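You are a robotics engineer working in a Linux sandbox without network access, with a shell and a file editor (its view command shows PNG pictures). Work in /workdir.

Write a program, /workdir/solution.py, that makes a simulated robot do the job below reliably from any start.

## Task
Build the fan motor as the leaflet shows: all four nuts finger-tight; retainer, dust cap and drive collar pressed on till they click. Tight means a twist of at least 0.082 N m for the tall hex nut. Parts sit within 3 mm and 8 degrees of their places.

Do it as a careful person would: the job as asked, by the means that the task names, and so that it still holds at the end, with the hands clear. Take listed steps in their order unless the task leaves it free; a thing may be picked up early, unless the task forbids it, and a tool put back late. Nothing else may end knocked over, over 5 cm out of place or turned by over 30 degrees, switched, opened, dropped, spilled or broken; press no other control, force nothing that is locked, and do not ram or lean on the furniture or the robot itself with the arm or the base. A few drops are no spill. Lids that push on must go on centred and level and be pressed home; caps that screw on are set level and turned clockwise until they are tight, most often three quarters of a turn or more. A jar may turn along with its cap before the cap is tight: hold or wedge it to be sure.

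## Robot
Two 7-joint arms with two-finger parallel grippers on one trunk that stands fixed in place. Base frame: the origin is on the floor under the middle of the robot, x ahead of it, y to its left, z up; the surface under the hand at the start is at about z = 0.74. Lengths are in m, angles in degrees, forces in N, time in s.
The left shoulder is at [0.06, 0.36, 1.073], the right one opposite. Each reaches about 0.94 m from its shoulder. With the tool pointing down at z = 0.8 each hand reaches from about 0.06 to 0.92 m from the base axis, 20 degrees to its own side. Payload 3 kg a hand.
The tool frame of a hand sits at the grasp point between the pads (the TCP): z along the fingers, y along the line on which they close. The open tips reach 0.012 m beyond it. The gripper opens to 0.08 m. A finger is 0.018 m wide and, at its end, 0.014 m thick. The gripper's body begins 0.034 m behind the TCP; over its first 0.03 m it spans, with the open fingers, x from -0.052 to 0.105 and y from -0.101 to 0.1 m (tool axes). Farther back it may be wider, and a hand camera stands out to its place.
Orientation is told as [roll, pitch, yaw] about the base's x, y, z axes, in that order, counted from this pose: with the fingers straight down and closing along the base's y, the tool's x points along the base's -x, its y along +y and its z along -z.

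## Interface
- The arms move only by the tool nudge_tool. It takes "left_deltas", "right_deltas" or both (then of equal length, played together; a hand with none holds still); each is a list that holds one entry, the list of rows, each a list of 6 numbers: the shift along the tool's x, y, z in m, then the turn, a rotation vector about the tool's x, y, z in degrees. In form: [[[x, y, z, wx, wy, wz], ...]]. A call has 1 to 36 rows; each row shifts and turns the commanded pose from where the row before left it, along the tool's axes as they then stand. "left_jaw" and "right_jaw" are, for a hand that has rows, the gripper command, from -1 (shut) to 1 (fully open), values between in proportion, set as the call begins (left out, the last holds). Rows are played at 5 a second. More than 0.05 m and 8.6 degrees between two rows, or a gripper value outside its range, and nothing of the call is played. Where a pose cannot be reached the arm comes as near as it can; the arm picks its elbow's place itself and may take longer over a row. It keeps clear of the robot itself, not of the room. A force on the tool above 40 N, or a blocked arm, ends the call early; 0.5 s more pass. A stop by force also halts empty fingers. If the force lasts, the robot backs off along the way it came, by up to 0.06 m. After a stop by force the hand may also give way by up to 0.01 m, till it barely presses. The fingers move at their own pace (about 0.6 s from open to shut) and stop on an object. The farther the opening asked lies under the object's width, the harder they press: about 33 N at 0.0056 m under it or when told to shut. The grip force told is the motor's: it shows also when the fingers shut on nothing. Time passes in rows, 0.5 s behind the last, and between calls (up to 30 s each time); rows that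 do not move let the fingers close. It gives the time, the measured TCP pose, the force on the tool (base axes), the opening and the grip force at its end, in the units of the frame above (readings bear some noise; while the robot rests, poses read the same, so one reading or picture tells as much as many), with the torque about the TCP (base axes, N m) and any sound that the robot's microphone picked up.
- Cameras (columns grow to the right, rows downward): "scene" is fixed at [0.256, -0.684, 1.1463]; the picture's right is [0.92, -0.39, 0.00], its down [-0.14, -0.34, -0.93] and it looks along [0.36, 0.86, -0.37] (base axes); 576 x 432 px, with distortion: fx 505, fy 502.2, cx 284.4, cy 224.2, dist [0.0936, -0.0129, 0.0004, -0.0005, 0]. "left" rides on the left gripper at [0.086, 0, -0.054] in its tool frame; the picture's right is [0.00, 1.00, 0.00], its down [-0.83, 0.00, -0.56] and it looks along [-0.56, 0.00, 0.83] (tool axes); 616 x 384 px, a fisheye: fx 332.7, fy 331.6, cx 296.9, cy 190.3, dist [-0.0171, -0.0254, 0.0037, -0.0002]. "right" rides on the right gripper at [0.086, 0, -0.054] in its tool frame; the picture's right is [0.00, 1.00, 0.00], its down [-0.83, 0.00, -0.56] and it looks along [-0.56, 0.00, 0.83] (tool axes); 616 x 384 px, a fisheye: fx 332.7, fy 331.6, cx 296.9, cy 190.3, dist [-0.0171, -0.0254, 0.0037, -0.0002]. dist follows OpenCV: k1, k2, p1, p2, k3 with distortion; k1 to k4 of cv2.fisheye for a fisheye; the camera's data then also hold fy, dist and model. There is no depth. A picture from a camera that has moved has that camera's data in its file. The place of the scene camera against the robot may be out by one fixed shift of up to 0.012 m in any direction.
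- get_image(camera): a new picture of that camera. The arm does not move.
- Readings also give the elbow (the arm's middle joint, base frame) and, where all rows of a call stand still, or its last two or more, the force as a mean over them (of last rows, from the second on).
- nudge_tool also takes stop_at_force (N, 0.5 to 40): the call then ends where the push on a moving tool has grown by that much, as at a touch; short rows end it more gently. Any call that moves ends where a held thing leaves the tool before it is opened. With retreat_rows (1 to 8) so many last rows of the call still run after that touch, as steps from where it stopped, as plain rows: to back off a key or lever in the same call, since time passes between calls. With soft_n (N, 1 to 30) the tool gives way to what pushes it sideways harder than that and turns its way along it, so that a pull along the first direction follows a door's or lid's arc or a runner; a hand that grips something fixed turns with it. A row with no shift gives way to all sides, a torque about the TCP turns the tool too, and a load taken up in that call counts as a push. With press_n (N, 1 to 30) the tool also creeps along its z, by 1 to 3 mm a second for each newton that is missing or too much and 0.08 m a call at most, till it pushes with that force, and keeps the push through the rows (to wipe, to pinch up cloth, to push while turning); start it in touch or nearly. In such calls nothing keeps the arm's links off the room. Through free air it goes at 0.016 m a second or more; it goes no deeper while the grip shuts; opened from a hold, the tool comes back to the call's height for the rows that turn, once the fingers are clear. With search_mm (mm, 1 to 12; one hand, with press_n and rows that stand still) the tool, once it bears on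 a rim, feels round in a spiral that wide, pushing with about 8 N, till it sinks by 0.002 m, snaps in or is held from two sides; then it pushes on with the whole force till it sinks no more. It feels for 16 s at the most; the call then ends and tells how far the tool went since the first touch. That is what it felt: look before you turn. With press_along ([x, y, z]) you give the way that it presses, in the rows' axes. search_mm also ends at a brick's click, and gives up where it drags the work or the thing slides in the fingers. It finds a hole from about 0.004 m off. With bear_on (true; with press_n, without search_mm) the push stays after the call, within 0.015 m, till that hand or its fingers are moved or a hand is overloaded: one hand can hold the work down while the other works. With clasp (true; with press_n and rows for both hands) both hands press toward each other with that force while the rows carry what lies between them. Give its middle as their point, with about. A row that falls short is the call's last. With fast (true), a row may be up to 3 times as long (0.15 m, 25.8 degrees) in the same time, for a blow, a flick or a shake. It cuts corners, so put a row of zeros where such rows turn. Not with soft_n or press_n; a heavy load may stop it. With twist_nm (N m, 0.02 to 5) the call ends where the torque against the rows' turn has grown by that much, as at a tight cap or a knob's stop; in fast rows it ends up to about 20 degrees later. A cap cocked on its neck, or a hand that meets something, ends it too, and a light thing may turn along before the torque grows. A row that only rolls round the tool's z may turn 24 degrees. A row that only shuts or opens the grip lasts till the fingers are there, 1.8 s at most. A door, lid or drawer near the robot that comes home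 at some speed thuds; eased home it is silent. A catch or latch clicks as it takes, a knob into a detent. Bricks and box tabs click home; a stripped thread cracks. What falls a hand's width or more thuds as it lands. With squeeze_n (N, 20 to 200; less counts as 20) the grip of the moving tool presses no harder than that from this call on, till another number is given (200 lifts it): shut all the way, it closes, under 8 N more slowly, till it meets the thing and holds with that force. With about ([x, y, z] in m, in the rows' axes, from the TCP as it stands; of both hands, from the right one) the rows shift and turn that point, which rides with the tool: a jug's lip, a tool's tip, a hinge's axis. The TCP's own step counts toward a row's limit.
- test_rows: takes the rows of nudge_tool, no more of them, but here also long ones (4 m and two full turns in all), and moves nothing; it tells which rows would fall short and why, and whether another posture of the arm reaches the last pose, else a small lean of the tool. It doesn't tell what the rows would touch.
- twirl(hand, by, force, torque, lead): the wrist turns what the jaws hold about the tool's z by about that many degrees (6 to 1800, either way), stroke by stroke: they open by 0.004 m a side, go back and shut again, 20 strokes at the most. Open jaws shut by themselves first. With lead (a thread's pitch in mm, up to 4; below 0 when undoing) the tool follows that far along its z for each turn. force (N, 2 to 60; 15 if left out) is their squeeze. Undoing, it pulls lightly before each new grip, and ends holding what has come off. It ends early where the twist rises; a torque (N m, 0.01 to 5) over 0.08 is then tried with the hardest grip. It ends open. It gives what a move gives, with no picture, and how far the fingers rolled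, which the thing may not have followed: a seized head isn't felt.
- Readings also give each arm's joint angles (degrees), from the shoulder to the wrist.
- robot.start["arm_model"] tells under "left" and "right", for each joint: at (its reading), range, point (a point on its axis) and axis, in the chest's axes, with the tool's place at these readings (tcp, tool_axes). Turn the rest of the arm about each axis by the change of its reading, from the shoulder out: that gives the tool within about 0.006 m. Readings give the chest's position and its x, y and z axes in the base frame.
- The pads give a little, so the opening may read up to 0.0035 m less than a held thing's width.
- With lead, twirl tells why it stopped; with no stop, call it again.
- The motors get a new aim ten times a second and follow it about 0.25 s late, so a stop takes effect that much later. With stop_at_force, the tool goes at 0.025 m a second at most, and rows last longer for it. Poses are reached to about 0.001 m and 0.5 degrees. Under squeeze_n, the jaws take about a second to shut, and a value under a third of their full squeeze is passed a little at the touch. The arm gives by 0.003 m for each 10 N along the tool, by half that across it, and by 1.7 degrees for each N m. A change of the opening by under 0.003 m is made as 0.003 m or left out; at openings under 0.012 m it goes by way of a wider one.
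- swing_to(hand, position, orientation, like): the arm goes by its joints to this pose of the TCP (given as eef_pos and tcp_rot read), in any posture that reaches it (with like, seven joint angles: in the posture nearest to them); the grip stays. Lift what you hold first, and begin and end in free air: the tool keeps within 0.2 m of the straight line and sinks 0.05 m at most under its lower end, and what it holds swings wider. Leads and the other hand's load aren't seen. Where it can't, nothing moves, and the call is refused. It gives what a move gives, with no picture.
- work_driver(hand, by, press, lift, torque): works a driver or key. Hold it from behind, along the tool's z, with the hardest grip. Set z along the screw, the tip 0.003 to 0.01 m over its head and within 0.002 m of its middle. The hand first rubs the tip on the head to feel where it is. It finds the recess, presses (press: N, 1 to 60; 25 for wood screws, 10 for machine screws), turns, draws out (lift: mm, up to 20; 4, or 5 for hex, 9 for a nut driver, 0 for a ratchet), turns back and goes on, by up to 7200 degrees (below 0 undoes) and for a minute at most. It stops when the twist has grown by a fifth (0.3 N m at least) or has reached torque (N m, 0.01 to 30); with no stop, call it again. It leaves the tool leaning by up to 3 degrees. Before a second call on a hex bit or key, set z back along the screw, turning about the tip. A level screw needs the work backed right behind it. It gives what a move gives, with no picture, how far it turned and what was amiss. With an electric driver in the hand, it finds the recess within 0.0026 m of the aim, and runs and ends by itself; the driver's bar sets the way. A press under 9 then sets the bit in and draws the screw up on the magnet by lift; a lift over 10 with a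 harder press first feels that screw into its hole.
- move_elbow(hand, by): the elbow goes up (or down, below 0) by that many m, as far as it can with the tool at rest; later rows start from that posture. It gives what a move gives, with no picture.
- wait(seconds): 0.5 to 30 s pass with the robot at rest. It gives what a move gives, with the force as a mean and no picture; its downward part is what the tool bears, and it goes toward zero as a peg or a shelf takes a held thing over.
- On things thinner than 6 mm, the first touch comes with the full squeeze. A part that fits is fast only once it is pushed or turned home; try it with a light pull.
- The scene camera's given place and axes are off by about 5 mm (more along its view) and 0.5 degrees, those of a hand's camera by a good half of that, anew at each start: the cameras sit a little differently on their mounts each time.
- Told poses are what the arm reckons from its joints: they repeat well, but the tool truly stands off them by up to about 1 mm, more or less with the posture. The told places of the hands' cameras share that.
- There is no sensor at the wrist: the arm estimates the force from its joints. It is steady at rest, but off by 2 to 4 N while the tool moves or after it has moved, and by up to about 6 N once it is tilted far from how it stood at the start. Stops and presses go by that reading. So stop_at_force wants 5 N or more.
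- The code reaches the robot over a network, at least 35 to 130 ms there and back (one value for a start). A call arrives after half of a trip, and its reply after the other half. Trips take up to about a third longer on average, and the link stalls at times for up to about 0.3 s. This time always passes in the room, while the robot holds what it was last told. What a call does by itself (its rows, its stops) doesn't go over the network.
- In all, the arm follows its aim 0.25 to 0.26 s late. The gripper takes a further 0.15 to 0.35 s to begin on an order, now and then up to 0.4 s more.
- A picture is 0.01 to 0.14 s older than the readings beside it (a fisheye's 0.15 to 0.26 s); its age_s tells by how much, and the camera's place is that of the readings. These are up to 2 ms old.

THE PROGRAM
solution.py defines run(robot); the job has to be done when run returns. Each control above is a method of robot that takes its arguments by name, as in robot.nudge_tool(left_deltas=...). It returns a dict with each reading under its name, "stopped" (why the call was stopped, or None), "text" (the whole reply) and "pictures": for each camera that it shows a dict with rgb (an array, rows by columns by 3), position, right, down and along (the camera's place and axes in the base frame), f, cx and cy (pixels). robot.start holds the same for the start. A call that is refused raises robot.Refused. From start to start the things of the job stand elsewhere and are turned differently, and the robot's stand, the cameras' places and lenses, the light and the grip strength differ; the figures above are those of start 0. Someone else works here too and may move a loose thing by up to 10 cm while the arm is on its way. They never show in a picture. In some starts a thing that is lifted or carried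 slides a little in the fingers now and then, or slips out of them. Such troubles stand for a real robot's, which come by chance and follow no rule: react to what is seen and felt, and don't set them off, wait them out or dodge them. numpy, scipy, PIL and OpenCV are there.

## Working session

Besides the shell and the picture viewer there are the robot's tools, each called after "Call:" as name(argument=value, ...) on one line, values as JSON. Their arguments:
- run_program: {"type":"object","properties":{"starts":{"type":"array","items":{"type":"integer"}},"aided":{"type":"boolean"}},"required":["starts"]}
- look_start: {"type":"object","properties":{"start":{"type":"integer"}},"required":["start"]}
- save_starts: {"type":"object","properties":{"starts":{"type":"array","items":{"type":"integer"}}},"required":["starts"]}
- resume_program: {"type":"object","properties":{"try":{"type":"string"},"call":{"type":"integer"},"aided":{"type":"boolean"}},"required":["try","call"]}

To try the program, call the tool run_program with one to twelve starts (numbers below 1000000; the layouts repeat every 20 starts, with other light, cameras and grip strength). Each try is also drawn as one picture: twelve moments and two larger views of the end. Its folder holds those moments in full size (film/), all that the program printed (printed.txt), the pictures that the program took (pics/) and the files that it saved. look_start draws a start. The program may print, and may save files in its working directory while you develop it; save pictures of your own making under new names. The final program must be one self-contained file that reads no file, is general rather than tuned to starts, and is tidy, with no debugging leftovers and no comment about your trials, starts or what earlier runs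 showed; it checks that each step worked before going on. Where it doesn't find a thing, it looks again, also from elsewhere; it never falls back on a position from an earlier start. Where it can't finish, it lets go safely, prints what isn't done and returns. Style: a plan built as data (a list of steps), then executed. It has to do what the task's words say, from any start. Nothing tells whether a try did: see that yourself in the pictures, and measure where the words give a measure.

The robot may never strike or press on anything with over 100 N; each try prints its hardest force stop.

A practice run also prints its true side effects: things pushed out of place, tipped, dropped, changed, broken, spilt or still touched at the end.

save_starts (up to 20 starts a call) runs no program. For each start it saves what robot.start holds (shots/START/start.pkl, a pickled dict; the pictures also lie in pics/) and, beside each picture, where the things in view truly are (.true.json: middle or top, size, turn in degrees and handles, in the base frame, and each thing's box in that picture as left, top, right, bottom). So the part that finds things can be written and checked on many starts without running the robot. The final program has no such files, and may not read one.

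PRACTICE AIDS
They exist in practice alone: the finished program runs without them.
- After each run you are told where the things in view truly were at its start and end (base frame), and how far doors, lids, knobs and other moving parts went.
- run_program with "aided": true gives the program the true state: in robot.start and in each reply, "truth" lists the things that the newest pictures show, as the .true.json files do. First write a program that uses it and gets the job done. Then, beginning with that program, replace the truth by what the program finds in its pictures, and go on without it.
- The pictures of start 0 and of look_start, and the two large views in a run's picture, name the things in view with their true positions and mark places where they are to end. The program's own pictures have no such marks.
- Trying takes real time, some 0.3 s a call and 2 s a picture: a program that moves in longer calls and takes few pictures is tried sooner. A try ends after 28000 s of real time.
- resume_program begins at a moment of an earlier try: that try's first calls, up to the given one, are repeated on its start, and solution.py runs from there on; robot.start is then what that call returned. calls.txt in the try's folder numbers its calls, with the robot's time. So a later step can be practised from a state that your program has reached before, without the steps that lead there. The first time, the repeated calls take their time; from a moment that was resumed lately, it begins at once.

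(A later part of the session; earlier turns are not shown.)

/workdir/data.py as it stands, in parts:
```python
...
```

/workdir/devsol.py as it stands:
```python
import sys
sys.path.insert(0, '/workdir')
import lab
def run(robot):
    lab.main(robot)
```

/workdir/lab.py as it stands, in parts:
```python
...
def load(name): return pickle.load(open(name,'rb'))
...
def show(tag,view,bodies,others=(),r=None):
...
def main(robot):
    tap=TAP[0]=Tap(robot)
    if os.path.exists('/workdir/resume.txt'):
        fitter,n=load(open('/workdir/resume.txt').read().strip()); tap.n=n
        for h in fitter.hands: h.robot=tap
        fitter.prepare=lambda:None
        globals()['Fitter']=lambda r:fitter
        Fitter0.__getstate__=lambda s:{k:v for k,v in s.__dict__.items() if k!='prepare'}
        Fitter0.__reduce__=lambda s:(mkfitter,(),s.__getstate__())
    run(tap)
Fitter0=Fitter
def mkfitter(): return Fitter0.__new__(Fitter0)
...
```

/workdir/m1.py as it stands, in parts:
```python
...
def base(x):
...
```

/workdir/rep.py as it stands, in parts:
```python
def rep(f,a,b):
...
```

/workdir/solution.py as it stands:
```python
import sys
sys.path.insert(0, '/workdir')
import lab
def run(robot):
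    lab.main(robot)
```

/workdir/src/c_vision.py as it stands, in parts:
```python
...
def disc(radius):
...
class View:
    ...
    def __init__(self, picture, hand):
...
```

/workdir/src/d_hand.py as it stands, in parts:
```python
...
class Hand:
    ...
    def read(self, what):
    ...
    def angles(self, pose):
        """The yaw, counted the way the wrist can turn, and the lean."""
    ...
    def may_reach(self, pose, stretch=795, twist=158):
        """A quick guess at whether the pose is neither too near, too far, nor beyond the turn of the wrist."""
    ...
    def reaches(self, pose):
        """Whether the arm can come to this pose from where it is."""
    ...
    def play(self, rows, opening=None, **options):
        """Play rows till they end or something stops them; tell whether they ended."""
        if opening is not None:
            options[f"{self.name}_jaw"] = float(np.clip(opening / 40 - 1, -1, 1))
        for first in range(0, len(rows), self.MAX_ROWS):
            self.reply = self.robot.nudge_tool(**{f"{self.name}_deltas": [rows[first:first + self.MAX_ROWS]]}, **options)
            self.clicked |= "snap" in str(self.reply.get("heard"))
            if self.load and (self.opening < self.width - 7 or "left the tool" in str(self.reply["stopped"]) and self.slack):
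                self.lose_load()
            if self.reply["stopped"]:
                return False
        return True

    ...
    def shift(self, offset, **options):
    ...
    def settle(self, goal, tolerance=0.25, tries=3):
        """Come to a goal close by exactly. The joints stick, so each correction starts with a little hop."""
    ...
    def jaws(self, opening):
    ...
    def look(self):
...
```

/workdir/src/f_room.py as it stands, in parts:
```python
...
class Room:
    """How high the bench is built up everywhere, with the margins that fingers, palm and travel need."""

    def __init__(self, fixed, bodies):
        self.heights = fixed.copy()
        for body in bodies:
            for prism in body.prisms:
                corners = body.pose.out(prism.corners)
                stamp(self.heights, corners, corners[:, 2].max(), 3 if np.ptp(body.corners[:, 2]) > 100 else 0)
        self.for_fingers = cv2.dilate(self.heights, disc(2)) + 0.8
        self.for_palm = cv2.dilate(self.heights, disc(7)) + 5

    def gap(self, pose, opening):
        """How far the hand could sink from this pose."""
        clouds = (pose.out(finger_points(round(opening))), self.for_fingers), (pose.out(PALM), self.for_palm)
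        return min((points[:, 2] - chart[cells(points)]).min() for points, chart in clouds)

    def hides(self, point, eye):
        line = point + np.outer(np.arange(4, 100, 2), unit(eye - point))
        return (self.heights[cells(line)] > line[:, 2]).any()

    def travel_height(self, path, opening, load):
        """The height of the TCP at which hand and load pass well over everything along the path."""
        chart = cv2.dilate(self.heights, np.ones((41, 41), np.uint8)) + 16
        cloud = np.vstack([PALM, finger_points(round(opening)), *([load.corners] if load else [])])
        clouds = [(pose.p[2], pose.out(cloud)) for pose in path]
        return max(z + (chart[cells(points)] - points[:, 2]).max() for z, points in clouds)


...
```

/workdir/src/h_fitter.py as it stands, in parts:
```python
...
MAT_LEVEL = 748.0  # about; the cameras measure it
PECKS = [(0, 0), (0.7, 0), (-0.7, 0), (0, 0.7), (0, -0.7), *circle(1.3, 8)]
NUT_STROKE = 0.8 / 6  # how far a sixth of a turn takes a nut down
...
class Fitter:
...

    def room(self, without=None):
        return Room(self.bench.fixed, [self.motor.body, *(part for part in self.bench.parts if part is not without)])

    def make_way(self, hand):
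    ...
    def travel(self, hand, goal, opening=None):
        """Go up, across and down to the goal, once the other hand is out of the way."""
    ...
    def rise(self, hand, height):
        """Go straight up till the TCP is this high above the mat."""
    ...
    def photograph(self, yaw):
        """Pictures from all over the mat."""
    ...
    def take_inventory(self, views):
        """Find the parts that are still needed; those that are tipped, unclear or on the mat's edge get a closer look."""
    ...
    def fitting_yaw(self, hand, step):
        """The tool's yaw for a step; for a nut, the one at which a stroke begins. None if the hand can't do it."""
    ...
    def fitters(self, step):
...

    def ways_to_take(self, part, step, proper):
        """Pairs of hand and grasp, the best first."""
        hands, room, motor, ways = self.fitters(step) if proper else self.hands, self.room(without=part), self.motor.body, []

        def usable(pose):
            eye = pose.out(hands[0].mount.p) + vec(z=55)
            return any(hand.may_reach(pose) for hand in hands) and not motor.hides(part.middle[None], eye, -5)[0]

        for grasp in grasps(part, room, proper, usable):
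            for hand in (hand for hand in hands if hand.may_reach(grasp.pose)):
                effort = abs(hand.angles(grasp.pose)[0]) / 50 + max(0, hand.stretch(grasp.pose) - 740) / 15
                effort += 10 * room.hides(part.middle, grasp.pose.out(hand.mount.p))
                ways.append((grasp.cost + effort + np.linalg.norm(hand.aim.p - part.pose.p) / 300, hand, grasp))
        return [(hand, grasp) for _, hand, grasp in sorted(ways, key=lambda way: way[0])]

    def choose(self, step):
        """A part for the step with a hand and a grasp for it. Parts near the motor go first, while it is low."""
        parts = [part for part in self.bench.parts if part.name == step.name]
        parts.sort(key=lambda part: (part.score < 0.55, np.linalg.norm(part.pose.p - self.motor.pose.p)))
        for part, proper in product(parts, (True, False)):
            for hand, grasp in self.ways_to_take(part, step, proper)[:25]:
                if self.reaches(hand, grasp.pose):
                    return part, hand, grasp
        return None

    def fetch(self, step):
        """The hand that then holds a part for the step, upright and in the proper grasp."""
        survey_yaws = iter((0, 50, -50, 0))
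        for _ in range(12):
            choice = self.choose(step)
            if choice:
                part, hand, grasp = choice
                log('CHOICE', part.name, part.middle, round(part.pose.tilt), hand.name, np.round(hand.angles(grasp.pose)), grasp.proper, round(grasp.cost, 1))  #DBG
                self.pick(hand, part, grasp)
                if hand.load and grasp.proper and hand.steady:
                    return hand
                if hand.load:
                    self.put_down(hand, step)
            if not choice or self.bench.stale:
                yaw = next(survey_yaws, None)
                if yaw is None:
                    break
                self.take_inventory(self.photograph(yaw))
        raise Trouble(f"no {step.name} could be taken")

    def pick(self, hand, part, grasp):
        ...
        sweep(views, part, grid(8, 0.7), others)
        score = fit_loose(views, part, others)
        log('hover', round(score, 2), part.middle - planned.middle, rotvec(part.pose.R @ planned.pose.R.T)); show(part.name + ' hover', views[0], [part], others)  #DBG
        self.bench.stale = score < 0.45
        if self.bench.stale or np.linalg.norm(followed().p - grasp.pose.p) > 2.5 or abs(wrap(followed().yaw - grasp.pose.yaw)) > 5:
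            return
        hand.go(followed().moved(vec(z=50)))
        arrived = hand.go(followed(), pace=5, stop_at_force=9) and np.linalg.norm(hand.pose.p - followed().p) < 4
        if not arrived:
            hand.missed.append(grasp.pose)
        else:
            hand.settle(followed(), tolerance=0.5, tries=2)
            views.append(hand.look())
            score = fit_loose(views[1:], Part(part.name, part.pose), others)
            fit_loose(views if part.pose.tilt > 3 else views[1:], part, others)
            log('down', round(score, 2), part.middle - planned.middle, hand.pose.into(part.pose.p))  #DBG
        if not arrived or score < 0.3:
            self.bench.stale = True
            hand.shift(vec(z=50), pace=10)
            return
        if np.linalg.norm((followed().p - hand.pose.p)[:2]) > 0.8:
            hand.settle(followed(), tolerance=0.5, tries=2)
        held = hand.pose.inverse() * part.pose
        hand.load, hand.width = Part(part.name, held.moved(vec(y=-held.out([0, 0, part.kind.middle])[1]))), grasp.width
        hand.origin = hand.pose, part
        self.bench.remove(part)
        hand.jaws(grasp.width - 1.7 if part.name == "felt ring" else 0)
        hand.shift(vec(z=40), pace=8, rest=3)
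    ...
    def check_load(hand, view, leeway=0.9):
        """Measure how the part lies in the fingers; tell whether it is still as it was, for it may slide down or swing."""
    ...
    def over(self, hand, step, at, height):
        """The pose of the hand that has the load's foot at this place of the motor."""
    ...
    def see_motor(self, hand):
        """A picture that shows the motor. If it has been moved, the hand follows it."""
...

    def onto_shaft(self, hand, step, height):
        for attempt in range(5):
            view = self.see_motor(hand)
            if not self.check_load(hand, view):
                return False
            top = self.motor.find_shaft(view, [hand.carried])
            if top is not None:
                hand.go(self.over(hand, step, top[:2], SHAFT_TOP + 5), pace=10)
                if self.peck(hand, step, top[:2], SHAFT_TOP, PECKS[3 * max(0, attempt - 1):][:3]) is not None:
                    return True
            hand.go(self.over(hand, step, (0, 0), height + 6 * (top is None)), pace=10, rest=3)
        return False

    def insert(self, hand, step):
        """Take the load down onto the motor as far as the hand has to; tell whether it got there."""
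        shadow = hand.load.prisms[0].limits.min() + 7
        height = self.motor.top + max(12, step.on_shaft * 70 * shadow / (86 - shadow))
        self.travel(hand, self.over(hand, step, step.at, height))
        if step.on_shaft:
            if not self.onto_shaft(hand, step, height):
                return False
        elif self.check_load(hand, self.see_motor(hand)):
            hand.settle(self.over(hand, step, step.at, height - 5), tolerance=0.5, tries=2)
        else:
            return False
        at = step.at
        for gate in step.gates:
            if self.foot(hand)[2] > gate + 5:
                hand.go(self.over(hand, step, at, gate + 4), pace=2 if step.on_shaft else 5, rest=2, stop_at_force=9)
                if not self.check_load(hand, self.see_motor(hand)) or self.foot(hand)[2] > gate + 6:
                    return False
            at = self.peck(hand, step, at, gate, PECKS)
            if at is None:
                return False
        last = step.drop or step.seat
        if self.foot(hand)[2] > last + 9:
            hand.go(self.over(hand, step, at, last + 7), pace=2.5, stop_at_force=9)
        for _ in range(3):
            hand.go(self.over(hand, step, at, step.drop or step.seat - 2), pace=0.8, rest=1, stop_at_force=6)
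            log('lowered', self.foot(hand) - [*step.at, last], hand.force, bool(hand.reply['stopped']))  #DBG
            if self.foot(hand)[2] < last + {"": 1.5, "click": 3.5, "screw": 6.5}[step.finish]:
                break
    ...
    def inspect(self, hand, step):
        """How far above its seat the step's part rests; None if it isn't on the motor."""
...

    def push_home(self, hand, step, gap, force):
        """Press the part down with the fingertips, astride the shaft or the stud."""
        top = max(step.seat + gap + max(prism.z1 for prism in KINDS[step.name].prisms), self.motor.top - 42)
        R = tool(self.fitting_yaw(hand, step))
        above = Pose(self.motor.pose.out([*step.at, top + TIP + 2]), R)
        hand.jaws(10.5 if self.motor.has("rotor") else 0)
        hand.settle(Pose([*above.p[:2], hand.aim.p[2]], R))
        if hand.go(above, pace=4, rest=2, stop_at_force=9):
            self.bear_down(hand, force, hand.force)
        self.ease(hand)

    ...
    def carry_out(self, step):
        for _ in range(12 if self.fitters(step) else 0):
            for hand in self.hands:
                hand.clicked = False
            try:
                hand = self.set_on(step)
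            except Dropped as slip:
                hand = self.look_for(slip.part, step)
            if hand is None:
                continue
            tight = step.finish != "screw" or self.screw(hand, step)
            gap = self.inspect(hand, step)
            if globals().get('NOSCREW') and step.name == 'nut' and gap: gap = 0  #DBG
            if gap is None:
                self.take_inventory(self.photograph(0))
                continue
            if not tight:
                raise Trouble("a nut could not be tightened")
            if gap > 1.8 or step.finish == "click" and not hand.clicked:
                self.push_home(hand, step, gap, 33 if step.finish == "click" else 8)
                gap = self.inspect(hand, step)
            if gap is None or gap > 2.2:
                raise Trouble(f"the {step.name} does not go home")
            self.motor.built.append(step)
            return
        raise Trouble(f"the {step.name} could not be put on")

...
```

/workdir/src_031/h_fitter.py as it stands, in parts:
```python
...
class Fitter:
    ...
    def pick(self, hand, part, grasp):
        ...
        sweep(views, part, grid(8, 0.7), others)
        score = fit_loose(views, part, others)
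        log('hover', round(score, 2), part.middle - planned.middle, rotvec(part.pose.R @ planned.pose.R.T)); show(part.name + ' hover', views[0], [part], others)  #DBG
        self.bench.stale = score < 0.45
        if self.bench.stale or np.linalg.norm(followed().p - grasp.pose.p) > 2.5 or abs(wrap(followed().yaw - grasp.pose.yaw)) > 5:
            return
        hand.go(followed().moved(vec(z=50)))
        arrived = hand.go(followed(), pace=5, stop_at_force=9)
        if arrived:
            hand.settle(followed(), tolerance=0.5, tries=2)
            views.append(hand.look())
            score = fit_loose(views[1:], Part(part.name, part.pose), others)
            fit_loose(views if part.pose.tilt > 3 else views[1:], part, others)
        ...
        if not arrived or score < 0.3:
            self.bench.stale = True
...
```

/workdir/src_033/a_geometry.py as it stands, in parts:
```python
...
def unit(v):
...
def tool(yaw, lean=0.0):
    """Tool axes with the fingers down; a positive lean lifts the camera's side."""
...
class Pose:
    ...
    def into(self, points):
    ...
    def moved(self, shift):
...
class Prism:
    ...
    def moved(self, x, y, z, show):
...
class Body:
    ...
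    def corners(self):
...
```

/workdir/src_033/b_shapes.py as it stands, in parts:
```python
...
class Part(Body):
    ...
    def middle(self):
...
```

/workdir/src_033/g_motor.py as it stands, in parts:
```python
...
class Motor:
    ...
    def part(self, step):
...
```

```bash
cd /workdir; cat t22.py; echo ------; cat t1.py; echo -----; cat t14.py; echo ----; cat t20.py; cat rep.py; cat tl.sh; ls runs | tail -15
```

```text
from lab import *
import lab
lab.log=lambda *a:None
F,_=load('runs/033_start59/ck6.pkl'); ims=[]
for k in (1,2,3,4,5):
    views,B,M=load(f'runs/033_start59/survey{k}.pkl'); 
    B.survey(views,M.wanted,[M.body]); F.bench=B
    p=[p for p in B.parts if p.name=='spacer'][0]
    for proper in (True,False):
        w=F.ways_to_take(p,PLAN[6],proper); print(k,proper,len(w),[(h.name[0],np.round(h.angles(g.pose)).tolist(),round(g.cost,1),round(g.opening)) for h,g in w[:4]])
    i,j=cells(p.middle); R=F.room(without=p)
    rgb=np.nan_to_num(plan_view(views,[v.rgb.astype(np.float32) for v in views],B.mat.p[2]+6))[i-70:i+50,j-60:j+60].astype(np.uint8)
    h=np.clip((R.heights[i-70:i+50,j-60:j+60]-748)*8,0,255).astype(np.uint8); h=np.dstack([h]*3); cv2.circle(h,(60,70),7,(255,0,0),1)
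    ims.append(cv2.resize(np.vstack([rgb[::-1,::-1],h[::-1,::-1]]),None,fx=2.2,fy=2.2))
cv2.imwrite('x.png',np.hstack(ims)[:,:,::-1])
------
from data import *
from collections import Counter
def one(k):
    d=load(f'v/s{k}.pkl'); t=time.time(); B=Bench(*find_mat(d['views'],748)); B.survey(d['views'],{n:K.count for n,K in KINDS.items()})
    c=Counter(p.name for p in B.parts); miss={n:K.count-c[n] for n,K in KINDS.items() if K.count-c[n]}; bad=[]
    for T in d['T']:
        e=[(np.linalg.norm((p.pose.out([0,0,53.5]) if p.name=='rotor' else p.middle)[:2]-T['c'][:2]),p) for p in B.parts if p.name==T['kind']]
        if not e: continue
        dist,p=min(e,key=lambda a:a[0])
        if dist>2.5 or abs(p.pose.tilt-(T.get('tilt') or 0))>6: bad.append((T['kind'],T['c'].round().tolist(),T.get('tilt'),round(dist,1),round(p.pose.tilt)))
    dump(f'v/b{k}.pkl',B)
    return f"{k} {time.time()-t:.0f}s miss {miss} bad {bad} low {[(p.name,round(p.score,2),p.middle.round().tolist(),round(p.pose.tilt)) for p in B.parts if p.score<.62 or p.pose.tilt>3]}"
if __name__=='__main__':
    from multiprocessing import Pool
    cv2.setNumThreads(1)
    with Pool(2) as P:
        for r in P.imap(one,[int(a) for a in sys.argv[1:]] or range(20)): print(r,flush=True)
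-----
"""offline: play through the fetch planning of a layout"""
from data import *
import lab
from multiprocessing import Pool
cv2.setNumThreads(1)
class FR: start=load('shots/0/start.pkl')
def one(k):
    out=[]; t=time.time()
    lab.log=lambda *a:None
    d=load(f'v/s{k}.pkl'); B=Bench(*find_mat(d['views'],748)); B.survey(d['views'],{n:K.count for n,K in KINDS.items()})
    base=next(p for p in B.parts if p.name=='base'); B.parts.remove(base)
    F=Fitter(FR); F.bench=B; F.motor=Motor(Pose(base.pose.p,turn(z=wrap(base.pose.yaw,180))))
    for h in F.hands:
        h.reaches=lambda pose,h=h: h.stretch(pose)<778 and h.stretch(pose.moved(vec(z=60)))<785
        h.go=lambda *g,h=h,**k: True
        h.shift=h.jaws=lambda *a,**k: True
    F.ease=lambda h:None
    def travel(h,goal,opening=None): h.aim=goal
    F.travel=travel
    def pick(h,part,g):
        h.aim=g.pose; h.load=Part(part.name,g.pose.inverse()*part.pose); h.width=g.width; h.origin=g.pose,part; h.steady=True; B.remove(part); B.stale=False
        if not g.proper: out.append(f'{part.name}/{part.pose.tilt:.0f} {h.name[0]}{"" if g.uprights else "!"}')
    F.pick=pick
    F.photograph=lambda y:None; F.take_inventory=lambda v:None
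    for step in PLAN:
        try: h=F.fetch(step); h.load=None; h.aim=Pose(F.motor.pose.out([0,0,137]),tool(0))
        except Trouble as e: out.append('FAIL '+str(e)+str([(p.middle.round(),round(p.pose.tilt)) for p in B.parts if p.name==step.name]))
        F.motor.built.append(step)
    return f'{k} {time.time()-t:.0f}s '+'; '.join(out)
if __name__=='__main__':
    with Pool(2) as P:
        for r in P.imap(one,[int(a) for a in sys.argv[1:]] or range(20)): print(r,flush=True)
----
from lab import *
ims=[]
for f in sys.argv[1:]:
    v,b,o=load(f); ims+=[np.vstack([overlay(v,b,o,size=330),overlay(v,[],o,r=90,size=330,at=b[0].pose.p)])]
cv2.imwrite('x.png',np.hstack(ims)[:,:,::-1])
def rep(f,a,b):
    f='/workdir/src/'+{'a':'a_geometry','b':'b_shapes','c':'c_vision','d':'d_hand','e':'e_bench','f':'f_room','g':'g_motor','h':'h_fitter'}[f]+'.py'
    s=open(f).read(); assert s.count(a)==1,(f,s.count(a),a); open(f,'w').write(s.replace(a,b))
#!/bin/bash
# text lines of a log, without the routine ones
grep -v '^ #\|^   \[ov\|^CK' $1/log.txt | cut -c1-${W:-140} | grep -v "^motor 0.[5-9]\|^hover 0.[6-9]\|^down 0.[5-9]\|^load.*True\|^shaft 0.[6-9]\|^hover 1.0\|^down 1.0"
031_start38
031_start39
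032_start0
033_start40
033_start41
033_start42
033_start43
033_start44
033_start45
033_start46
033_start48
033_start52
033_start54
033_start58
033_start59
```

```bash
cd /workdir; (python t1.py > t1.out 2>&1 &) ; time python t22.py
```

```text
1 True 0 []
1 False 27 [('l', [-10.0, 10.0], 1.9, 28), ('l', [-190.0, 20.0], 0.7, 28), ('l', [-190.0, 25.0], 0.9, 28), ('l', [-190.0, 15.0], 1.3, 28)]
2 True 0 []
2 False 0 []
3 True 0 []
3 False 0 []
4 True 0 []
4 False 7 [('l', [-10.0, 30.0], np.float64(8.7), 28), ('l', [-10.0, 35.0], np.float64(9.0), 28), ('l', [-10.0, 25.0], np.float64(9.3), 28), ('l', [-10.0, 40.0], np.float64(10.4), 28)]
5 True 0 []
5 False 0 []
real	3m20.011s
user	2m11.419s
sys	0m1.137s
```

```bash
cd /workdir; W=170 ./tl.sh runs/033_start41 | tail -32; ls runs/033_start41/vw | sort -n | tail -22
```

```text
stroke 60 11.2 11.2 [-1.4 -3.7 14. ] 0.03 29.1 False
stroke 60 11.2 11.2 [-3.  -4.1 14.3] -0.02 29.0 False
find nut [0.99, 0.47, 0.99, 0.99, 0.99, 0.47, 0.99, 0.99] [-23.4   23.33  65.24] -15.4
NUT 35 0.09 0.1 -3
stroke 60 11.2 11.2 [-5.5 -7.6 15.8] 0.0 28.9 False
stroke 60 11.2 11.2 [-3.8 -5.9 13.7] -0.14 29.1 False
stroke 60 11.0 11.799999999999999 [-3.  -6.9 12. ] 0.32 28.7 True
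TIGHT 37
find nut [0.97, 0.97, 0.97, 0.95, 0.97, 0.97, 0.97, 0.95] [-22.94  23.31  65.31] 22.5
STEP bush 1262 2042.5 07:57:04
CHOICE bush [ 373.   -262.86  754.84] 0 right [0. 0.] True 0.0
peck 111.1 [0 0] [-0.15  0.23 -3.77] [ 0.2 -2.3  0.1]
peck 69.5 [0 0] [0.5  0.83 0.33] [ 0.  -2.8  7.9]
peck 69.5 [0.7 0. ] [0.56 0.16 0.43] [-2.4 -4.8  8.7]
peck 69.5 [-0.7  0. ] [-0.67  0.17 -3.57] [ 0.8 -0.9  0.2]
lowered [-0.57  0.3   0.23] [-0.3 -1.9  4.4] False
find bush [0.84, 0.84] [-0.04 -0.13 64.82] 0.5
STEP felt ring 1301 2104.1 08:00:10
CHOICE felt ring [ 663.02 -164.65  752.34] 0 right [0. 0.] True 0.0
load felt ring 0.23 slid 0.9 [-0.88  0.41 15.35] opening 21.7 0.0 False
DROPPED felt ring [ 663.3 -165.3  802.5] 21.7
inventory Counter() cap 474,61,753 /0 0.91; felt ring 663,-164,752 /0 0.88; collar 690,-111,745 /0 0.76
CHOICE felt ring [ 663.46 -164.38  752.35] 0 right [0. 0.] True 0.0
peck 111.1 [0 0] [ 0.29  0.43 -4.16] [-0.2 -1.2  1.1]
peck 79.5 [0 0] [ 0.47 -0.05 -3.26] [ 0.3 -1.3  0.6]
lowered [0.47 0.15 0.34] [-0.2 -1.8  0.6] False
find felt ring [0.37, 0.39] [ 0.21 -0.   70.93] 0.5
inventory Counter({'felt ring': 1}) cap 474,61,753 /0 0.84; collar 690,-111,745 /0 0.68
inventory Counter({'felt ring': 1}) cap 474,61,753 /0 0.96; collar 690,-111,745 /0 0.73
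inventory Counter({'felt ring': 1}) cap 474,61,753 /0 0.90; collar 690,-111,745 /0 0.85
inventory Counter({'felt ring': 1}) cap 474,61,753 /0 0.87; collar 690,-111,745 /0 0.82
inventory Counter({'felt ring': 1}) cap 473,61,753 /0 0.84; collar 690,-111,745 /0 0.77
1133_nut_load.pkl
1142_find.pkl
1152_find.pkl
1178_find.pkl
1203_find.pkl
1224_find.pkl
1246_find.pkl
1262_find.pkl
1267_bush_hover.pkl
1274_bush_load.pkl
1278_bush_load.pkl
1278_shaft.pkl
1285_bush_load.pkl
1301_find.pkl
1306_felt_ring_hover.pkl
1314_felt_ring_load.pkl
1375_felt_ring_hover.pkl
1383_felt_ring_load.pkl
1387_felt_ring_load.pkl
1387_shaft.pkl
1394_felt_ring_load.pkl
1403_find.pkl
```

View /workdir/x.png

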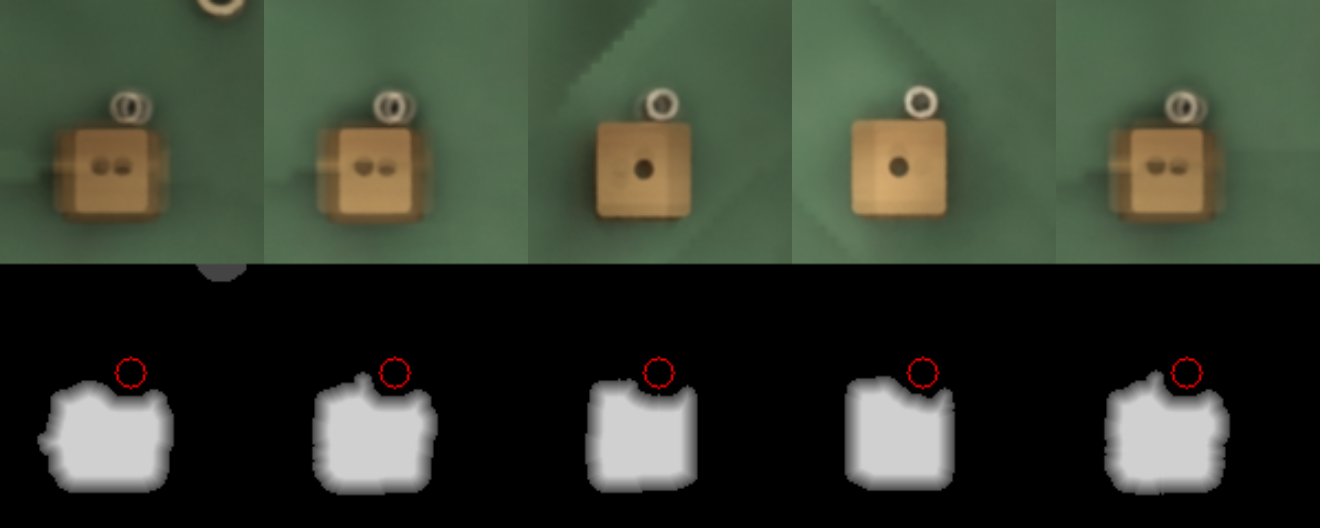

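```bash
cd /workdir; grep -n "^ #138[3-9]\|^ #139\|^ #140[0-5]\|^load felt\|^peck 79\|^lowered" runs/033_start41/log.txt | tail -28 | cut -c1-200; cp x.png y.png; python t20.py runs/033_start41/vw/{1387_felt_ring_load,1394_felt_ring_load,1403_find}.pkl; cp x.png z.png
```

```text
1209:lowered [0.24 0.24 5.39] [ 0.4 -1.5 -0.7] True
1404:lowered [-0.36  0.    5.27] [-1.1 -1.5 -0.8] True
1611:lowered [-0.57  0.3   0.23] [-0.3 -1.9  4.4] False
1633:load felt ring 0.23 slid 0.9 [-0.88  0.41 15.35] opening 21.7 0.0 False
1691:load felt ring 0.83 slid 0.39 [-0.31 -0.08 14.96] opening 22.0 1.5 True
1693: #1384 r  [663.8, -165.2, 888.9] [0.1, 0.0, -0.2] F [-0.2, -2.1, -1.4] Mz -0.19 o 22.0 1.3  
1694: #1385 r  [536.4, 44.3, 893.3] [0.0, -0.1, 0.2] F [0.9, -1.1, -0.2] Mz -0.23 o 22.0 1.3  
1695: #1386 r  [536.1, 44.5, 893.3] [0.1, -0.1, 0.2] F [0.7, -1.3, -0.3] Mz -0.22 o 22.0 2.0  
1697:load felt ring 0.8 slid 0.1 [-0.29  0.03 14.96] opening 22.0 2.0 True
1701: #1388 r  [535.6, 44.8, 878.9] [0.1, -0.1, 0.2] F [-0.3, -1.9, 1.2] Mz 0.0 o 22.0 1.6  
1702: #1389 r  [535.4, 45.1, 876.1] [0.1, -0.1, 0.2] F [-0.1, -2.2, 1.6] Mz 0.06 o 22.0 1.9  
1703: #1390 r  [534.8, 43.9, 874.9] [0.1, -0.1, 0.2] F [0.1, -2.4, 1.5] Mz 0.02 o 22.0 1.1  
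1704: #1391 r  [535.2, 44.9, 875.7] [0.1, -0.1, 0.7] F [0.1, -1.7, 1.9] Mz 0.11 o 22.0 1.6  
1705: #1392 r  [535.3, 45.1, 869.9] [0.1, -0.1, 0.7] F [-0.2, -1.2, 1.1] Mz 0.09 o 22.0 1.5  
1707: #1393 r  [536.5, 45.3, 846.3] [0.1, -0.1, 0.7] F [-0.3, -0.5, 0.8] Mz -0.12 o 21.9 0.9 {'stop_at_force': 9} 
1709:load felt ring 0.68 slid 0.54 [-0.09 -0.43 14.96] opening 21.9 0.9 True
1711: #1395 r  [536.9, 45.8, 844.1] [0.1, -0.1, 0.7] F [-0.7, -0.5, 1.2] Mz -0.13 o 21.9 1.1  
1712: #1396 r  [536.5, 45.0, 843.8] [0.1, -0.1, 0.7] F [-0.7, -0.8, 0.2] Mz 0.09 o 21.9 1.2  
1713: #1397 r  [536.9, 45.8, 843.4] [0.1, -0.1, 0.2] F [0.1, -1.5, 1.2] Mz -0.01 o 21.9 0.8  
1714: #1398 r  [536.8, 45.4, 839.2] [0.1, -0.1, 0.2] F [0.3, -1.3, 0.6] Mz -0.06 o 22.0 1.8  
1715:peck 79.5 [0 0] [ 0.47 -0.05 -3.26] [ 0.3 -1.3  0.6]
1716: #1399 r  [536.8, 45.6, 834.6] [0.1, -0.1, 0.2] F [-0.2, -1.8, 0.6] Mz 0.1 o 22.0 1.6 {'stop_at_force': 6} 
1717:lowered [0.47 0.15 0.34] [-0.2 -1.8  0.6] False
1718: #1400 r  [536.9, 45.6, 834.8] [0.1, -0.1, 0.2] F [-0.4, -1.6, 0.6] Mz 0.11 o 22.0 1.1  
1719: #1401 r  [536.8, 45.6, 834.8] [0.1, -0.1, 0.2] F [-0.3, -1.8, 0.5] Mz 0.1 o 30.0 0.0 {'right_jaw': -0.24} 
1720: #1402 r  [536.6, 45.7, 885.2] [0.1, -0.1, 0.2] F [-0.8, -3.7, -1.7] Mz -0.12 o 30.0 0.0  
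1724: #1404 r  [536.9, 45.8, 888.8] [0.1, -0.1, 0.2] F [-1.0, -3.4, -1.0] Mz -0.17 o 30.0 0.1  
1725: #1405 r  [416.9, -119.4, 899.5] [0.2, 20.0, -0.2] F [-0.7, -1.0, 2.3] Mz -0.33 o 19.9 0.0 {'right_jaw': -0.5} 
```

View /workdir/z.png

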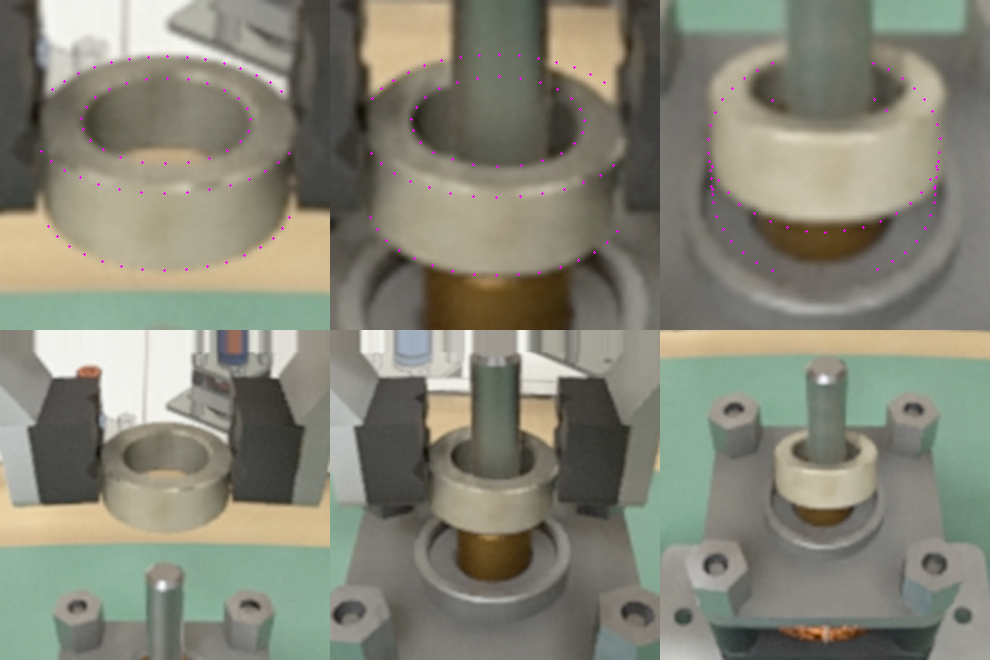

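```bash
cd /workdir; cat > t23.py <<'E'
import re,glob,numpy as np,collections
S=collections.defaultdict(list)
for d in sorted(glob.glob('runs/03[13]_start*')):
    step=None
    for l in open(d+'/log.txt'):
        if l.startswith('STEP'): step=l.split()[1]
        m=re.match(r'peck ([\d.]+) \[(.*?)\] \[(.*?)\]',l)
        if m:
            f=np.array(m[3].split(),float); S[step,round(float(m[1]),1)].append([*f[:2],f[2]<-2.5])
        m=re.match(r'shaft ([\d.]+) \[(.*?)\]',l)
        if m and float(m[1])>.5: S['shaft',step].append([*np.array(m[2].split(),float)[:2],1])
for k,v in S.items():
    v=np.array(v); ok=v[v[:,2]>0]; no=v[v[:,2]==0]
    print(k,len(ok),ok[:,:2].mean(0).round(2),ok[:,:2].std(0).round(2),'| fail',len(no),no[:,:2].mean(0).round(2) if len(no) else '')
print(np.array(S['bush',69.5]).round(1).tolist())
E
python t23.py; grep -h "^find felt" runs/03[13]_start*/log.txt | awk '{print $NF, $(NF-1), $4,$5}' | tr '\n' ';' | cut -c1-1800; cat t1.out
```

```text
('bush', 9.0) 23 [-0.16 -0.02] [0.48 0.2 ] | fail 13 [ 0.9  -0.35]
('felt', 18.7) 23 [ 0.14 -0.06] [0.38 0.24] | fail 1 [0.85 0.01]
('retainer', 18.7) 22 [-0.06 -0.14] [0.39 0.32] | fail 114 [ 0.78 -0.31]
('stator', 67.3) 22 [0.   0.08] [0.27 0.3 ] | fail 0 
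('rotor', 28.5) 23 [0.   0.07] [0.41 0.37] | fail 0 
('rotor', 21.3) 22 [ 0.25 -0.05] [0.4  0.33] | fail 15 [ 0.46 -0.18]
('rotor', 18.6) 22 [0.12 0.03] [0.37 0.32] | fail 2 [ 1.41 -0.15]
('shaft', 'rotor') 22 [-0.54 -0.09] [0.51 0.41] | fail 0 
('shaft', 'washer') 22 [-0.68 -0.09] [0.28 0.41] | fail 0 
('washer', 111.1) 22 [0.03 0.06] [0.31 0.3 ] | fail 0 
('shaft', 'spacer') 21 [-0.65 -0.08] [0.28 0.43] | fail 0 
('spacer', 111.1) 21 [0.07 0.02] [0.26 0.31] | fail 0 
('sleeve', 75.6) 81 [0.   0.01] [0.28 0.32] | fail 0 
('shaft', 'bell') 21 [-0.53 -0.02] [0.35 0.35] | fail 0 
('bell', 111.1) 20 [0.07 0.09] [0.38 0.29] | fail 0 
('bell', 75.6) 20 [ 0.11 -0.03] [0.31 0.28] | fail 1 [0.76 0.22]
('nut', 75.6) 74 [ 0.   -0.11] [0.36 0.3 ] | fail 132 [0.36 0.32]
('shaft', 'bush') 18 [-0.36  0.02] [0.44 0.41] | fail 0 
('bush', 111.1) 18 [ 0.08 -0.03] [0.35 0.32] | fail 0 
('bush', 69.5) 18 [-0.42  0.08] [0.35 0.27] | fail 26 [0.51 0.11]
('shaft', 'felt') 18 [-0.57 -0.09] [0.33 0.36] | fail 0 
('felt', 111.1) 18 [0.03 0.04] [0.37 0.31] | fail 0 
('felt', 79.5) 18 [0.11 0.05] [0.44 0.29] | fail 6 [0.69 0.17]
('shaft', 'cap') 17 [-0.59 -0.07] [0.34 0.41] | fail 0 
('cap', 111.1) 17 [-0.08  0.01] [0.34 0.25] | fail 0 
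('shaft', 'collar') 17 [-0.55  0.01] [0.36 0.44] | fail 0 
('collar', 111.1) 17 [ 0.11 -0.02] [0.34 0.26] | fail 0 
[[0.2, -0.7, 0.0], [0.7, -0.1, 0.0], [-0.4, 0.4, 1.0], [0.2, -0.1, 0.0], [1.0, 0.1, 0.0], [-0.6, 0.1, 1.0], [-0.4, 0.3, 1.0], [0.1, 0.5, 1.0], [0.3, -0.2, 0.0], [0.9, -0.1, 0.0], [-0.6, 0.3, 1.0], [0.5, -0.0, 0.0], [0.7, -0.2, 0.0], [-0.7, 0.0, 1.0], [-0.0, -0.3, 0.0], [0.8, 0.6, 0.0], [-0.3, 0.8, 0.0], [0.1, 0.8, 0.0], [-0.0, -0.6, 1.0], [0.1, -0.1, 1.0], [0.4, -0.4, 0.0], [0.9, 0.1, 0.0], [-0.3, 0.3, 1.0], [0.5, 0.8, 0.0], [0.6, 0.2, 0.0], [-0.7, 0.2, 1.0], [0.2, -0.0, 1.0], [-0.1, 0.1, 1.0], [0.8, 0.3, 0.0], [0.8, 0.3, 0.0], [-0.6, -0.1, 1.0], [-0.0, -0.1, 0.0], [0.7, -0.1, 0.0], [-0.6, 0.0, 1.0], [0.7, -0.1, 0.0], [0.8, 0.1, 0.0], [-1.0, -0.1, 1.0], [0.0, 0.2, 0.0], [0.7, 0.1, 0.0], [-0.9, 0.5, 1.0], [-0.3, -0.2, 1.0], [0.4, 0.6, 0.0], [0.9, 0.3, 0.0], [-0.7, -0.1, 1.0]]
-0.1 8.34] [0.93, 0.93];0.0 8.81] [0.85, 0.85];-0.1 7.42] [0.88, 0.88];-6.9 69.67] [0.76, 0.76];-0.1 8.51] [0.94, 0.94];-0.2 8.63] [0.77, 0.77];-3.6 68.22] [0.83, 0.83];0.1 8.09] [0.88, 0.88];-3.1 69.09] [0.83, 0.83];-0.2 ] [0.84, 0.84];0.1 8.27] [0.72, 0.72];0.1 69.48] [0.87, 0.87];0.2 8.08] [0.9, 0.9];0.6 69.42] [0.76, 0.76];0.0 9.25] [0.78, 0.8];-7.4 ] [0.87, 0.87];-0.0 7.91] [0.92, 0.92];-4.2 66.31] [0.34, 0.34];-4.2 69.37] [0.75, 0.75];-0.0 9.23] [0.75, 0.74];-5.1 ] [0.36, 0.36];-5.1 69.62] [0.81, 0.81];0.1 7.97] [0.89, 0.89];-0.7 68.89] [0.84, 0.84];0.1 8.81] [0.74, 0.74];0.5 70.93] [0.37, 0.39];-0.1 7.97] [0.91, 0.91];-1.3 ] [0.82, 0.82];0.2 8.43] [0.75, 0.75];-1.4 68.89] [0.79, 0.79];-0.2 8.06] [0.9, 0.9];-2.4 69.18] [0.88, 0.88];0.1 ] [0.49, 0.5];-0.7 68.65] [0.89, 0.89];-0.1 8.34] [0.87, 0.87];-2.9 69.03] [0.87, 0.87];0.1 8.37] [0.95, 0.95];-6.2 68.97] [0.83, 0.83];0.2 8.46] [0.89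, 0.89];-5.9 ] [0.84, 0.84];0.0 8.42] [0.75, 0.75];-7.0 69.55] [0.78, 0.78];0.1 8.09] [0.95, 0.95];
0 62s miss {} bad [] low []
1 57s miss {} bad [] low []
2 65s miss {} bad [] low [('rotor', np.float64(0.77), [864.0, 73.0, 757.0], 100), ('felt ring', np.float64(0.84), [568.0, -448.0, 749.0], 28)]
3 87s miss {} bad [] low [('spacer', np.float64(0.6), [463.0, 436.0, 747.0], 90), ('sleeve', np.float64(0.52), [841.0, 169.0, 749.0], 0)]
4 61s miss {} bad [] low [('collar', np.float64(0.94), [422.0, -364.0, 749.0], 38), ('nut', np.float64(0.77), [583.0, -401.0, 746.0], 90)]
5 59s miss {} bad [] low []
6 43s miss {} bad [] low []
7 45s miss {} bad [] low [('stator', np.float64(0.59), [539.0, 287.0, 773.0], 0), ('sleeve', np.float64(0.6), [704.0, 113.0, 757.0], 0)]
```

```bash
cd /workdir; cat > ed2.py <<'E'
from rep import rep
# cramped parts
rep('f','''    def __init__(self, fixed, bodies):
        self.heights = fixed.copy()
''','''    def __init__(self, fixed, bodies, trim=0):
        self.heights = cv2.erode(fixed, disc(trim))
''')
rep('f','''    """How high the bench is built up everywhere, with the margins that fingers, palm and travel need."""
''','''    """How high the bench is built up everywhere, with the margins that fingers, palm and travel need.

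    Unknown things are mapped generously; trim takes that many mm off them again.
    """
''')
rep('f','''    def hides(self, point, eye):
        line = point + np.outer(np.arange(4, 100, 2), unit(eye - point))
''','''    def hides(self, part, eye):
        foot = vec(*part.middle[:2], part.corners[:, 2].min())
        line = foot + np.outer(np.arange(6, 100, 2), unit(eye - foot))
''')
rep('h','''    def room(self, without=None):
        return Room(self.bench.fixed, [self.motor.body, *(part for part in self.bench.parts if part is not without)])
''','''    def room(self, without=None, trim=0):
        return Room(self.bench.fixed, [self.motor.body, *(part for part in self.bench.parts if part is not without)], trim)
''')
rep('h','''    def ways_to_take(self, part, step, proper):
        """Pairs of hand and grasp, the best first."""
        hands, room, motor, ways = self.fitters(step) if proper else self.hands, self.room(without=part), self.motor.body, []
''','''    def ways_to_take(self, part, step, proper, trim=0):
        """Pairs of hand and grasp, the best first."""
        hands, room, motor, ways = self.fitters(step) if proper else self.hands, self.room(part, trim), self.motor.body, []
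''')
rep('h','room.hides(part.middle, grasp','room.hides(part, grasp')
rep('h','''        for part, proper in product(parts, (True, False)):
            for hand, grasp in self.ways_to_take(part, step, proper)[:25]:
''','''        for trim, part, proper in product((0, 2, 4), parts, (True, False)):
            for hand, grasp in self.ways_to_take(part, step, proper, trim)[:25]:
''')
rep('h','iter((0, 50, -50, 0))','iter((0, 50, -50) * 2)')
rep('h','''        if not arrived:
            hand.missed.append(grasp.pose)
        else:
            hand.settle''','''        if arrived:
            hand.settle''')
rep('h','''        if not arrived or score < 0.3:
            self.bench.stale = True
''','''        if not arrived or score < 0.3:
            self.bench.stale = True
            hand.missed.append(grasp.pose)
''')
# aim along the shaft
rep('h','PECKS = [(0, 0), (0.7, 0), (-0.7, 0),','PECKS = [(0, 0), (-0.7, 0), (0.7, 0),')
rep('h','''    def onto_shaft(self, hand, step, height):
        for attempt in range(5):
            view = self.see_motor(hand)
            if not self.check_load(hand, view):
                return False
''','''    def onto_shaft(self, hand, step, height):
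        """Thread the load on the shaft; give the place of the shaft's top, or None if it won't go on."""
        for attempt in range(5):
            view = self.see_motor(hand)
            if not self.check_load(hand, view):
                return None
''')
rep('h','''is not None:
                    return True
            hand.go(self.over(hand, step, (0, 0), height + 6 * (top is None)), pace=10, rest=3)
        return False
''','''is not None:
                    return top
            hand.go(self.over(hand, step, (0, 0), height + 6 * (top is None)), pace=10, rest=3)
        return None
''')
rep('h','''        self.travel(hand, self.over(hand, step, step.at, height))
        if step.on_shaft:
            if not self.onto_shaft(hand, step, height):
                return False
''','''        at = step.at
        self.travel(hand, self.over(hand, step, at, height))
        if step.on_shaft:
            top = self.onto_shaft(hand, step, height)
            if top is None:
                return False
            if self.motor.has("bell"):
                at = np.clip(top[:2] * step.seat / SHAFT_TOP, -0.6, 0.6)
''')
rep('h','''            hand.settle(self.over(hand, step, step.at, height - 5), tolerance=0.5, tries=2)
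        else:
            return False
        at = step.at
''','''            hand.settle(self.over(hand, step, at, height - 5), tolerance=0.5, tries=2)
        else:
            return False
''')
# a cocked ring
rep('h','''    def push_home(self, hand, step, gap, force):''','''    def true_up(self, hand, step):
        """Square a ring that may sit cocked on its bush: cage it between the jaws one way and then the other, and lower it."""
        width, yaw, room = KINDS[step.name].width, self.fitting_yaw(hand, step), Room(self.bench.fixed, self.bench.parts)
        spot = self.motor.pose.out([*step.at, step.gates[-1] - 2 + TIP])
        crosswise = [Pose(spot, tool(yaw + spin)) for spin in (90 * hand.side, -90 * hand.side)]
        crosswise = [pose for pose in crosswise if hand.may_reach(pose) and room.gap(pose, width) > 5 and hand.reaches(pose)]
        for pose in [*crosswise[:1], Pose(spot, tool(yaw))]:
            above = Pose([*spot[:2], self.motor.floor + 137], pose.R)
            self.travel(hand, above, width + 12)
            hand.settle(above)
            if hand.go(pose.moved(vec(z=3)), pace=4, rest=1, stop_at_force=9):
                hand.settle(pose)
                hand.jaws(width - 1.7)
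                hand.shift(vec(z=1.5), pace=0.8, rest=1)
                log('CAGE', self.motor.pose.into(hand.pose.p), hand.opening, hand.read('finger_force'), hand.force); show('cage', hand.look(), [self.motor.part(step)], r=60)  #DBG
                hand.shift(vec(z=-4.5), pace=0.8, rest=1, stop_at_force=6)
                hand.jaws(width + 7)
            self.rise(hand, 137)

    def push_home(self, hand, step, gap, force):''')
rep('h','''            if gap is None:
                self.take_inventory(self.photograph(0))
                continue
''','''            if gap is None and step.name == "felt ring":
                self.true_up(hand, step)
                gap = self.inspect(hand, step)
            if gap is None:
                self.take_inventory(self.photograph(0))
                continue
''')
E
python ed2.py; cat t1.out | tail -13; grep -n "^CK 17" runs/033_start41/log.txt; sed -n '1400,1406p' runs/033_start41/calls.txt | cut -c1-160
```

```text
0 62s miss {} bad [] low []
1 57s miss {} bad [] low []
2 65s miss {} bad [] low [('rotor', np.float64(0.77), [864.0, 73.0, 757.0], 100), ('felt ring', np.float64(0.84), [568.0, -448.0, 749.0], 28)]
3 87s miss {} bad [] low [('spacer', np.float64(0.6), [463.0, 436.0, 747.0], 90), ('sleeve', np.float64(0.52), [841.0, 169.0, 749.0], 0)]
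4 61s miss {} bad [] low [('collar', np.float64(0.94), [422.0, -364.0, 749.0], 38), ('nut', np.float64(0.77), [583.0, -401.0, 746.0], 90)]
5 59s miss {} bad [] low []
6 43s miss {} bad [] low []
7 45s miss {} bad [] low [('stator', np.float64(0.59), [539.0, 287.0, 773.0], 0), ('sleeve', np.float64(0.6), [704.0, 113.0, 757.0], 0)]
8 39s miss {} bad [] low []
9 43s miss {} bad [] low [('cap', np.float64(0.85), [790.0, -160.0, 749.0], 19)]
10 36s miss {} bad [] low []
1619:CK 17 1300
1400 2234.9 s nudge_tool
1401 2236.9 s nudge_tool
1402 2239.3 s nudge_tool
1403 2239.4 s get_image
1404 2240.4 s nudge_tool
1405 2242.6 s nudge_tool
1406 2243.8 s nudge_tool
```

```bash
cd /workdir; cat > build.py <<'E'
import glob,re
parts=[]
for f in sorted(glob.glob('/workdir/src/*.py')):
    parts.append(''.join(l for l in open(f) if '#DBG' not in l).strip('\n'))
open('/workdir/built.py','w').write(open('/workdir/head.txt').read()+'\n\n\n'.join(parts)+'\n')
E
cat > head.txt <<'E'
"""Build the fan motor from the loose parts on the bench, in the order of the leaflet (PLAN).

The hand cameras photograph the mat and are calibrated on the base. Parts are found by fitting their shapes to the
edges in the pictures. For each step a part is fetched (stood up or regrasped if need be), measured in the fingers,
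tried gently on its hole, stud or shaft, pressed or screwed home, and inspected before the next step begins.
"""
E
python build.py; python -m pyflakes built.py 2>&1 | head; grep -n "log(\|show(\|keep(\|globals\|time\." built.py | head; wc built.py
cat > hook.py <<'E'
h=fitter.hands[1]
for x in fitter.hands: x.reply=tap.start; x.aim=x.pose
h.aim=Pose(h.pose.p,tool(0.2)); tap.n=1402
fitter.bench.parts=[p for p in fitter.bench.parts if p.name!='felt ring']
def once(step,f=fitter,h=h):
    del f.set_on; return h
fitter.set_on=once
Fitter0.__getstate__=lambda s:{k:v for k,v in s.__dict__.items() if k not in('prepare','set_on')}
E
python - <<'E'
s=open('/workdir/lab.py').read()
if 'hook.py' not in s:
    s=s.replace("    run(tap)\n","        if os.path.exists('/workdir/hook.py'): exec(open('/workdir/hook.py').read(),dict(globals(),fitter=fitter,tap=tap))\n    run(tap)\n")
    open('/workdir/lab.py','w').write(s)
E
echo /workdir/runs/033_start41/ck17.pkl > resume.txt; cmp solution.py devsol.py
cat > t22.py <<'E'
from lab import *
import lab
lab.log=lambda *a:None
cv2.setNumThreads(1)
F,_=load('runs/033_start59/ck6.pkl')
for k in (1,2,3,4,5):
    views,B,M=load(f'runs/033_start59/survey{k}.pkl'); F.bench=B
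    p=[p for p in B.parts if p.name=='spacer'][0]
    for trim,proper in product((0,2,4),(True,False)):
        t=time.time(); w=F.ways_to_take(p,PLAN[6],proper,trim); print(k,trim,proper,len(w),round(time.time()-t),[(h.name[0],np.round(h.angles(g.pose)).tolist(),round(float(g.cost),1),(g.pose.p-p.middle).round().tolist()) for h,g in w[:3]],flush=True)
E
(sleep 200; python t22.py > t22.out 2>&1; python t14.py 19 3 4 2 > t14.out 2>&1) > /dev/null 2>&1 &
echo ok
```

```text
python3.13: No module named pyflakes
287:        red, green, blue = np.moveaxis(2 * np.log(self.tones), -1, 0)
 1613  9543 81030 built.py
ok
```

Call:
resume_program(try="033_start41", call=1402)

```text
start 41: the program ran to its end; ended at 2690 s after 383 calls; force stops 0; side effects: none; picture: runs/034_start41/film.png
truly, at the start (base frame, m): bronze bush middle [0.404, -0.082, 0.755], turned -1.0 degrees; felt ring middle [0.646, 0.008, 0.752], turned -106.0 degrees; bronze bush middle [0.373, -0.263, 0.755], turned 131.0 degrees; felt ring middle [0.663, -0.165, 0.752], turned -55.0 degrees; wound stator middle [0.636, 0.074, 0.765], turned -176.0 degrees; motor rotor middle [0.488, 0.168, 0.801], turned -170.0 degrees; thrust washer middle [0.397, 0.35, 0.757], turned -90.0 degrees; shaft spacer middle [0.509, 0.364, 0.755], turned 45.0 degrees; front end bell middle [0.527, -0.1, 0.762], turned -90.0 degrees; stud sleeve middle [0.584, 0.195, 0.757], turned -94.0 degrees; stud sleeve middle [0.601, -0.083, 0.757], turned -144.0 degrees; stud sleeve middle [0.367, -0.075, 0.757], turned -118.0 degrees; stud sleeve middle [0.419, 0.0, 0.757], turned -117.0 degrees; bush retainer middle [0.562, 0.349, 0.753], turned -97.0 degrees; tall hex nut middle [0.552, -0.29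, 0.754], turned -139.0 degrees; tall hex nut middle [0.49, -0.016, 0.754], turned 3.0 degrees
truly, at the end (base frame, m): bronze bush middle [0.536, 0.045, 0.821], turned 128.0 degrees; felt ring middle [0.537, 0.045, 0.829], turned -48.0 degrees; wound stator middle [0.536, 0.045, 0.781], turned 0.0 degrees; motor rotor middle [0.536, 0.045, 0.806], turned -168.0 degrees; thrust washer middle [0.536, 0.045, 0.792], turned -93.0 degrees; shaft spacer middle [0.536, 0.045, 0.801], turned 45.0 degrees; front end bell middle [0.536, 0.045, 0.815], turned -90.0 degrees; stud sleeve middle [0.514, 0.022, 0.799], turned -95.0 degrees; stud sleeve middle [0.559, 0.022, 0.799], turned -144.0 degrees; stud sleeve middle [0.514, 0.068, 0.799], turned -116.0 degrees; stud sleeve middle [0.559, 0.068, 0.799], turned -166.0 degrees; tall hex nut middle [0.513, 0.022, 0.82], turned -96.0 degrees; tall hex nut middle [0.559, 0.068, 0.82], turned -39.0 degrees; tall hex nut middle [0.513, 0.068, 0.82], turned -6.0 degrees; tall hex nut middle [0.559, 0.022, 0.82], turned 44.0 degrees; dust cap middle [0.474, 0.06, 0.753], turned -93.0 degrees
Stopped: no felt ring could be taken. Not done: felt ring, cap, collar.
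```

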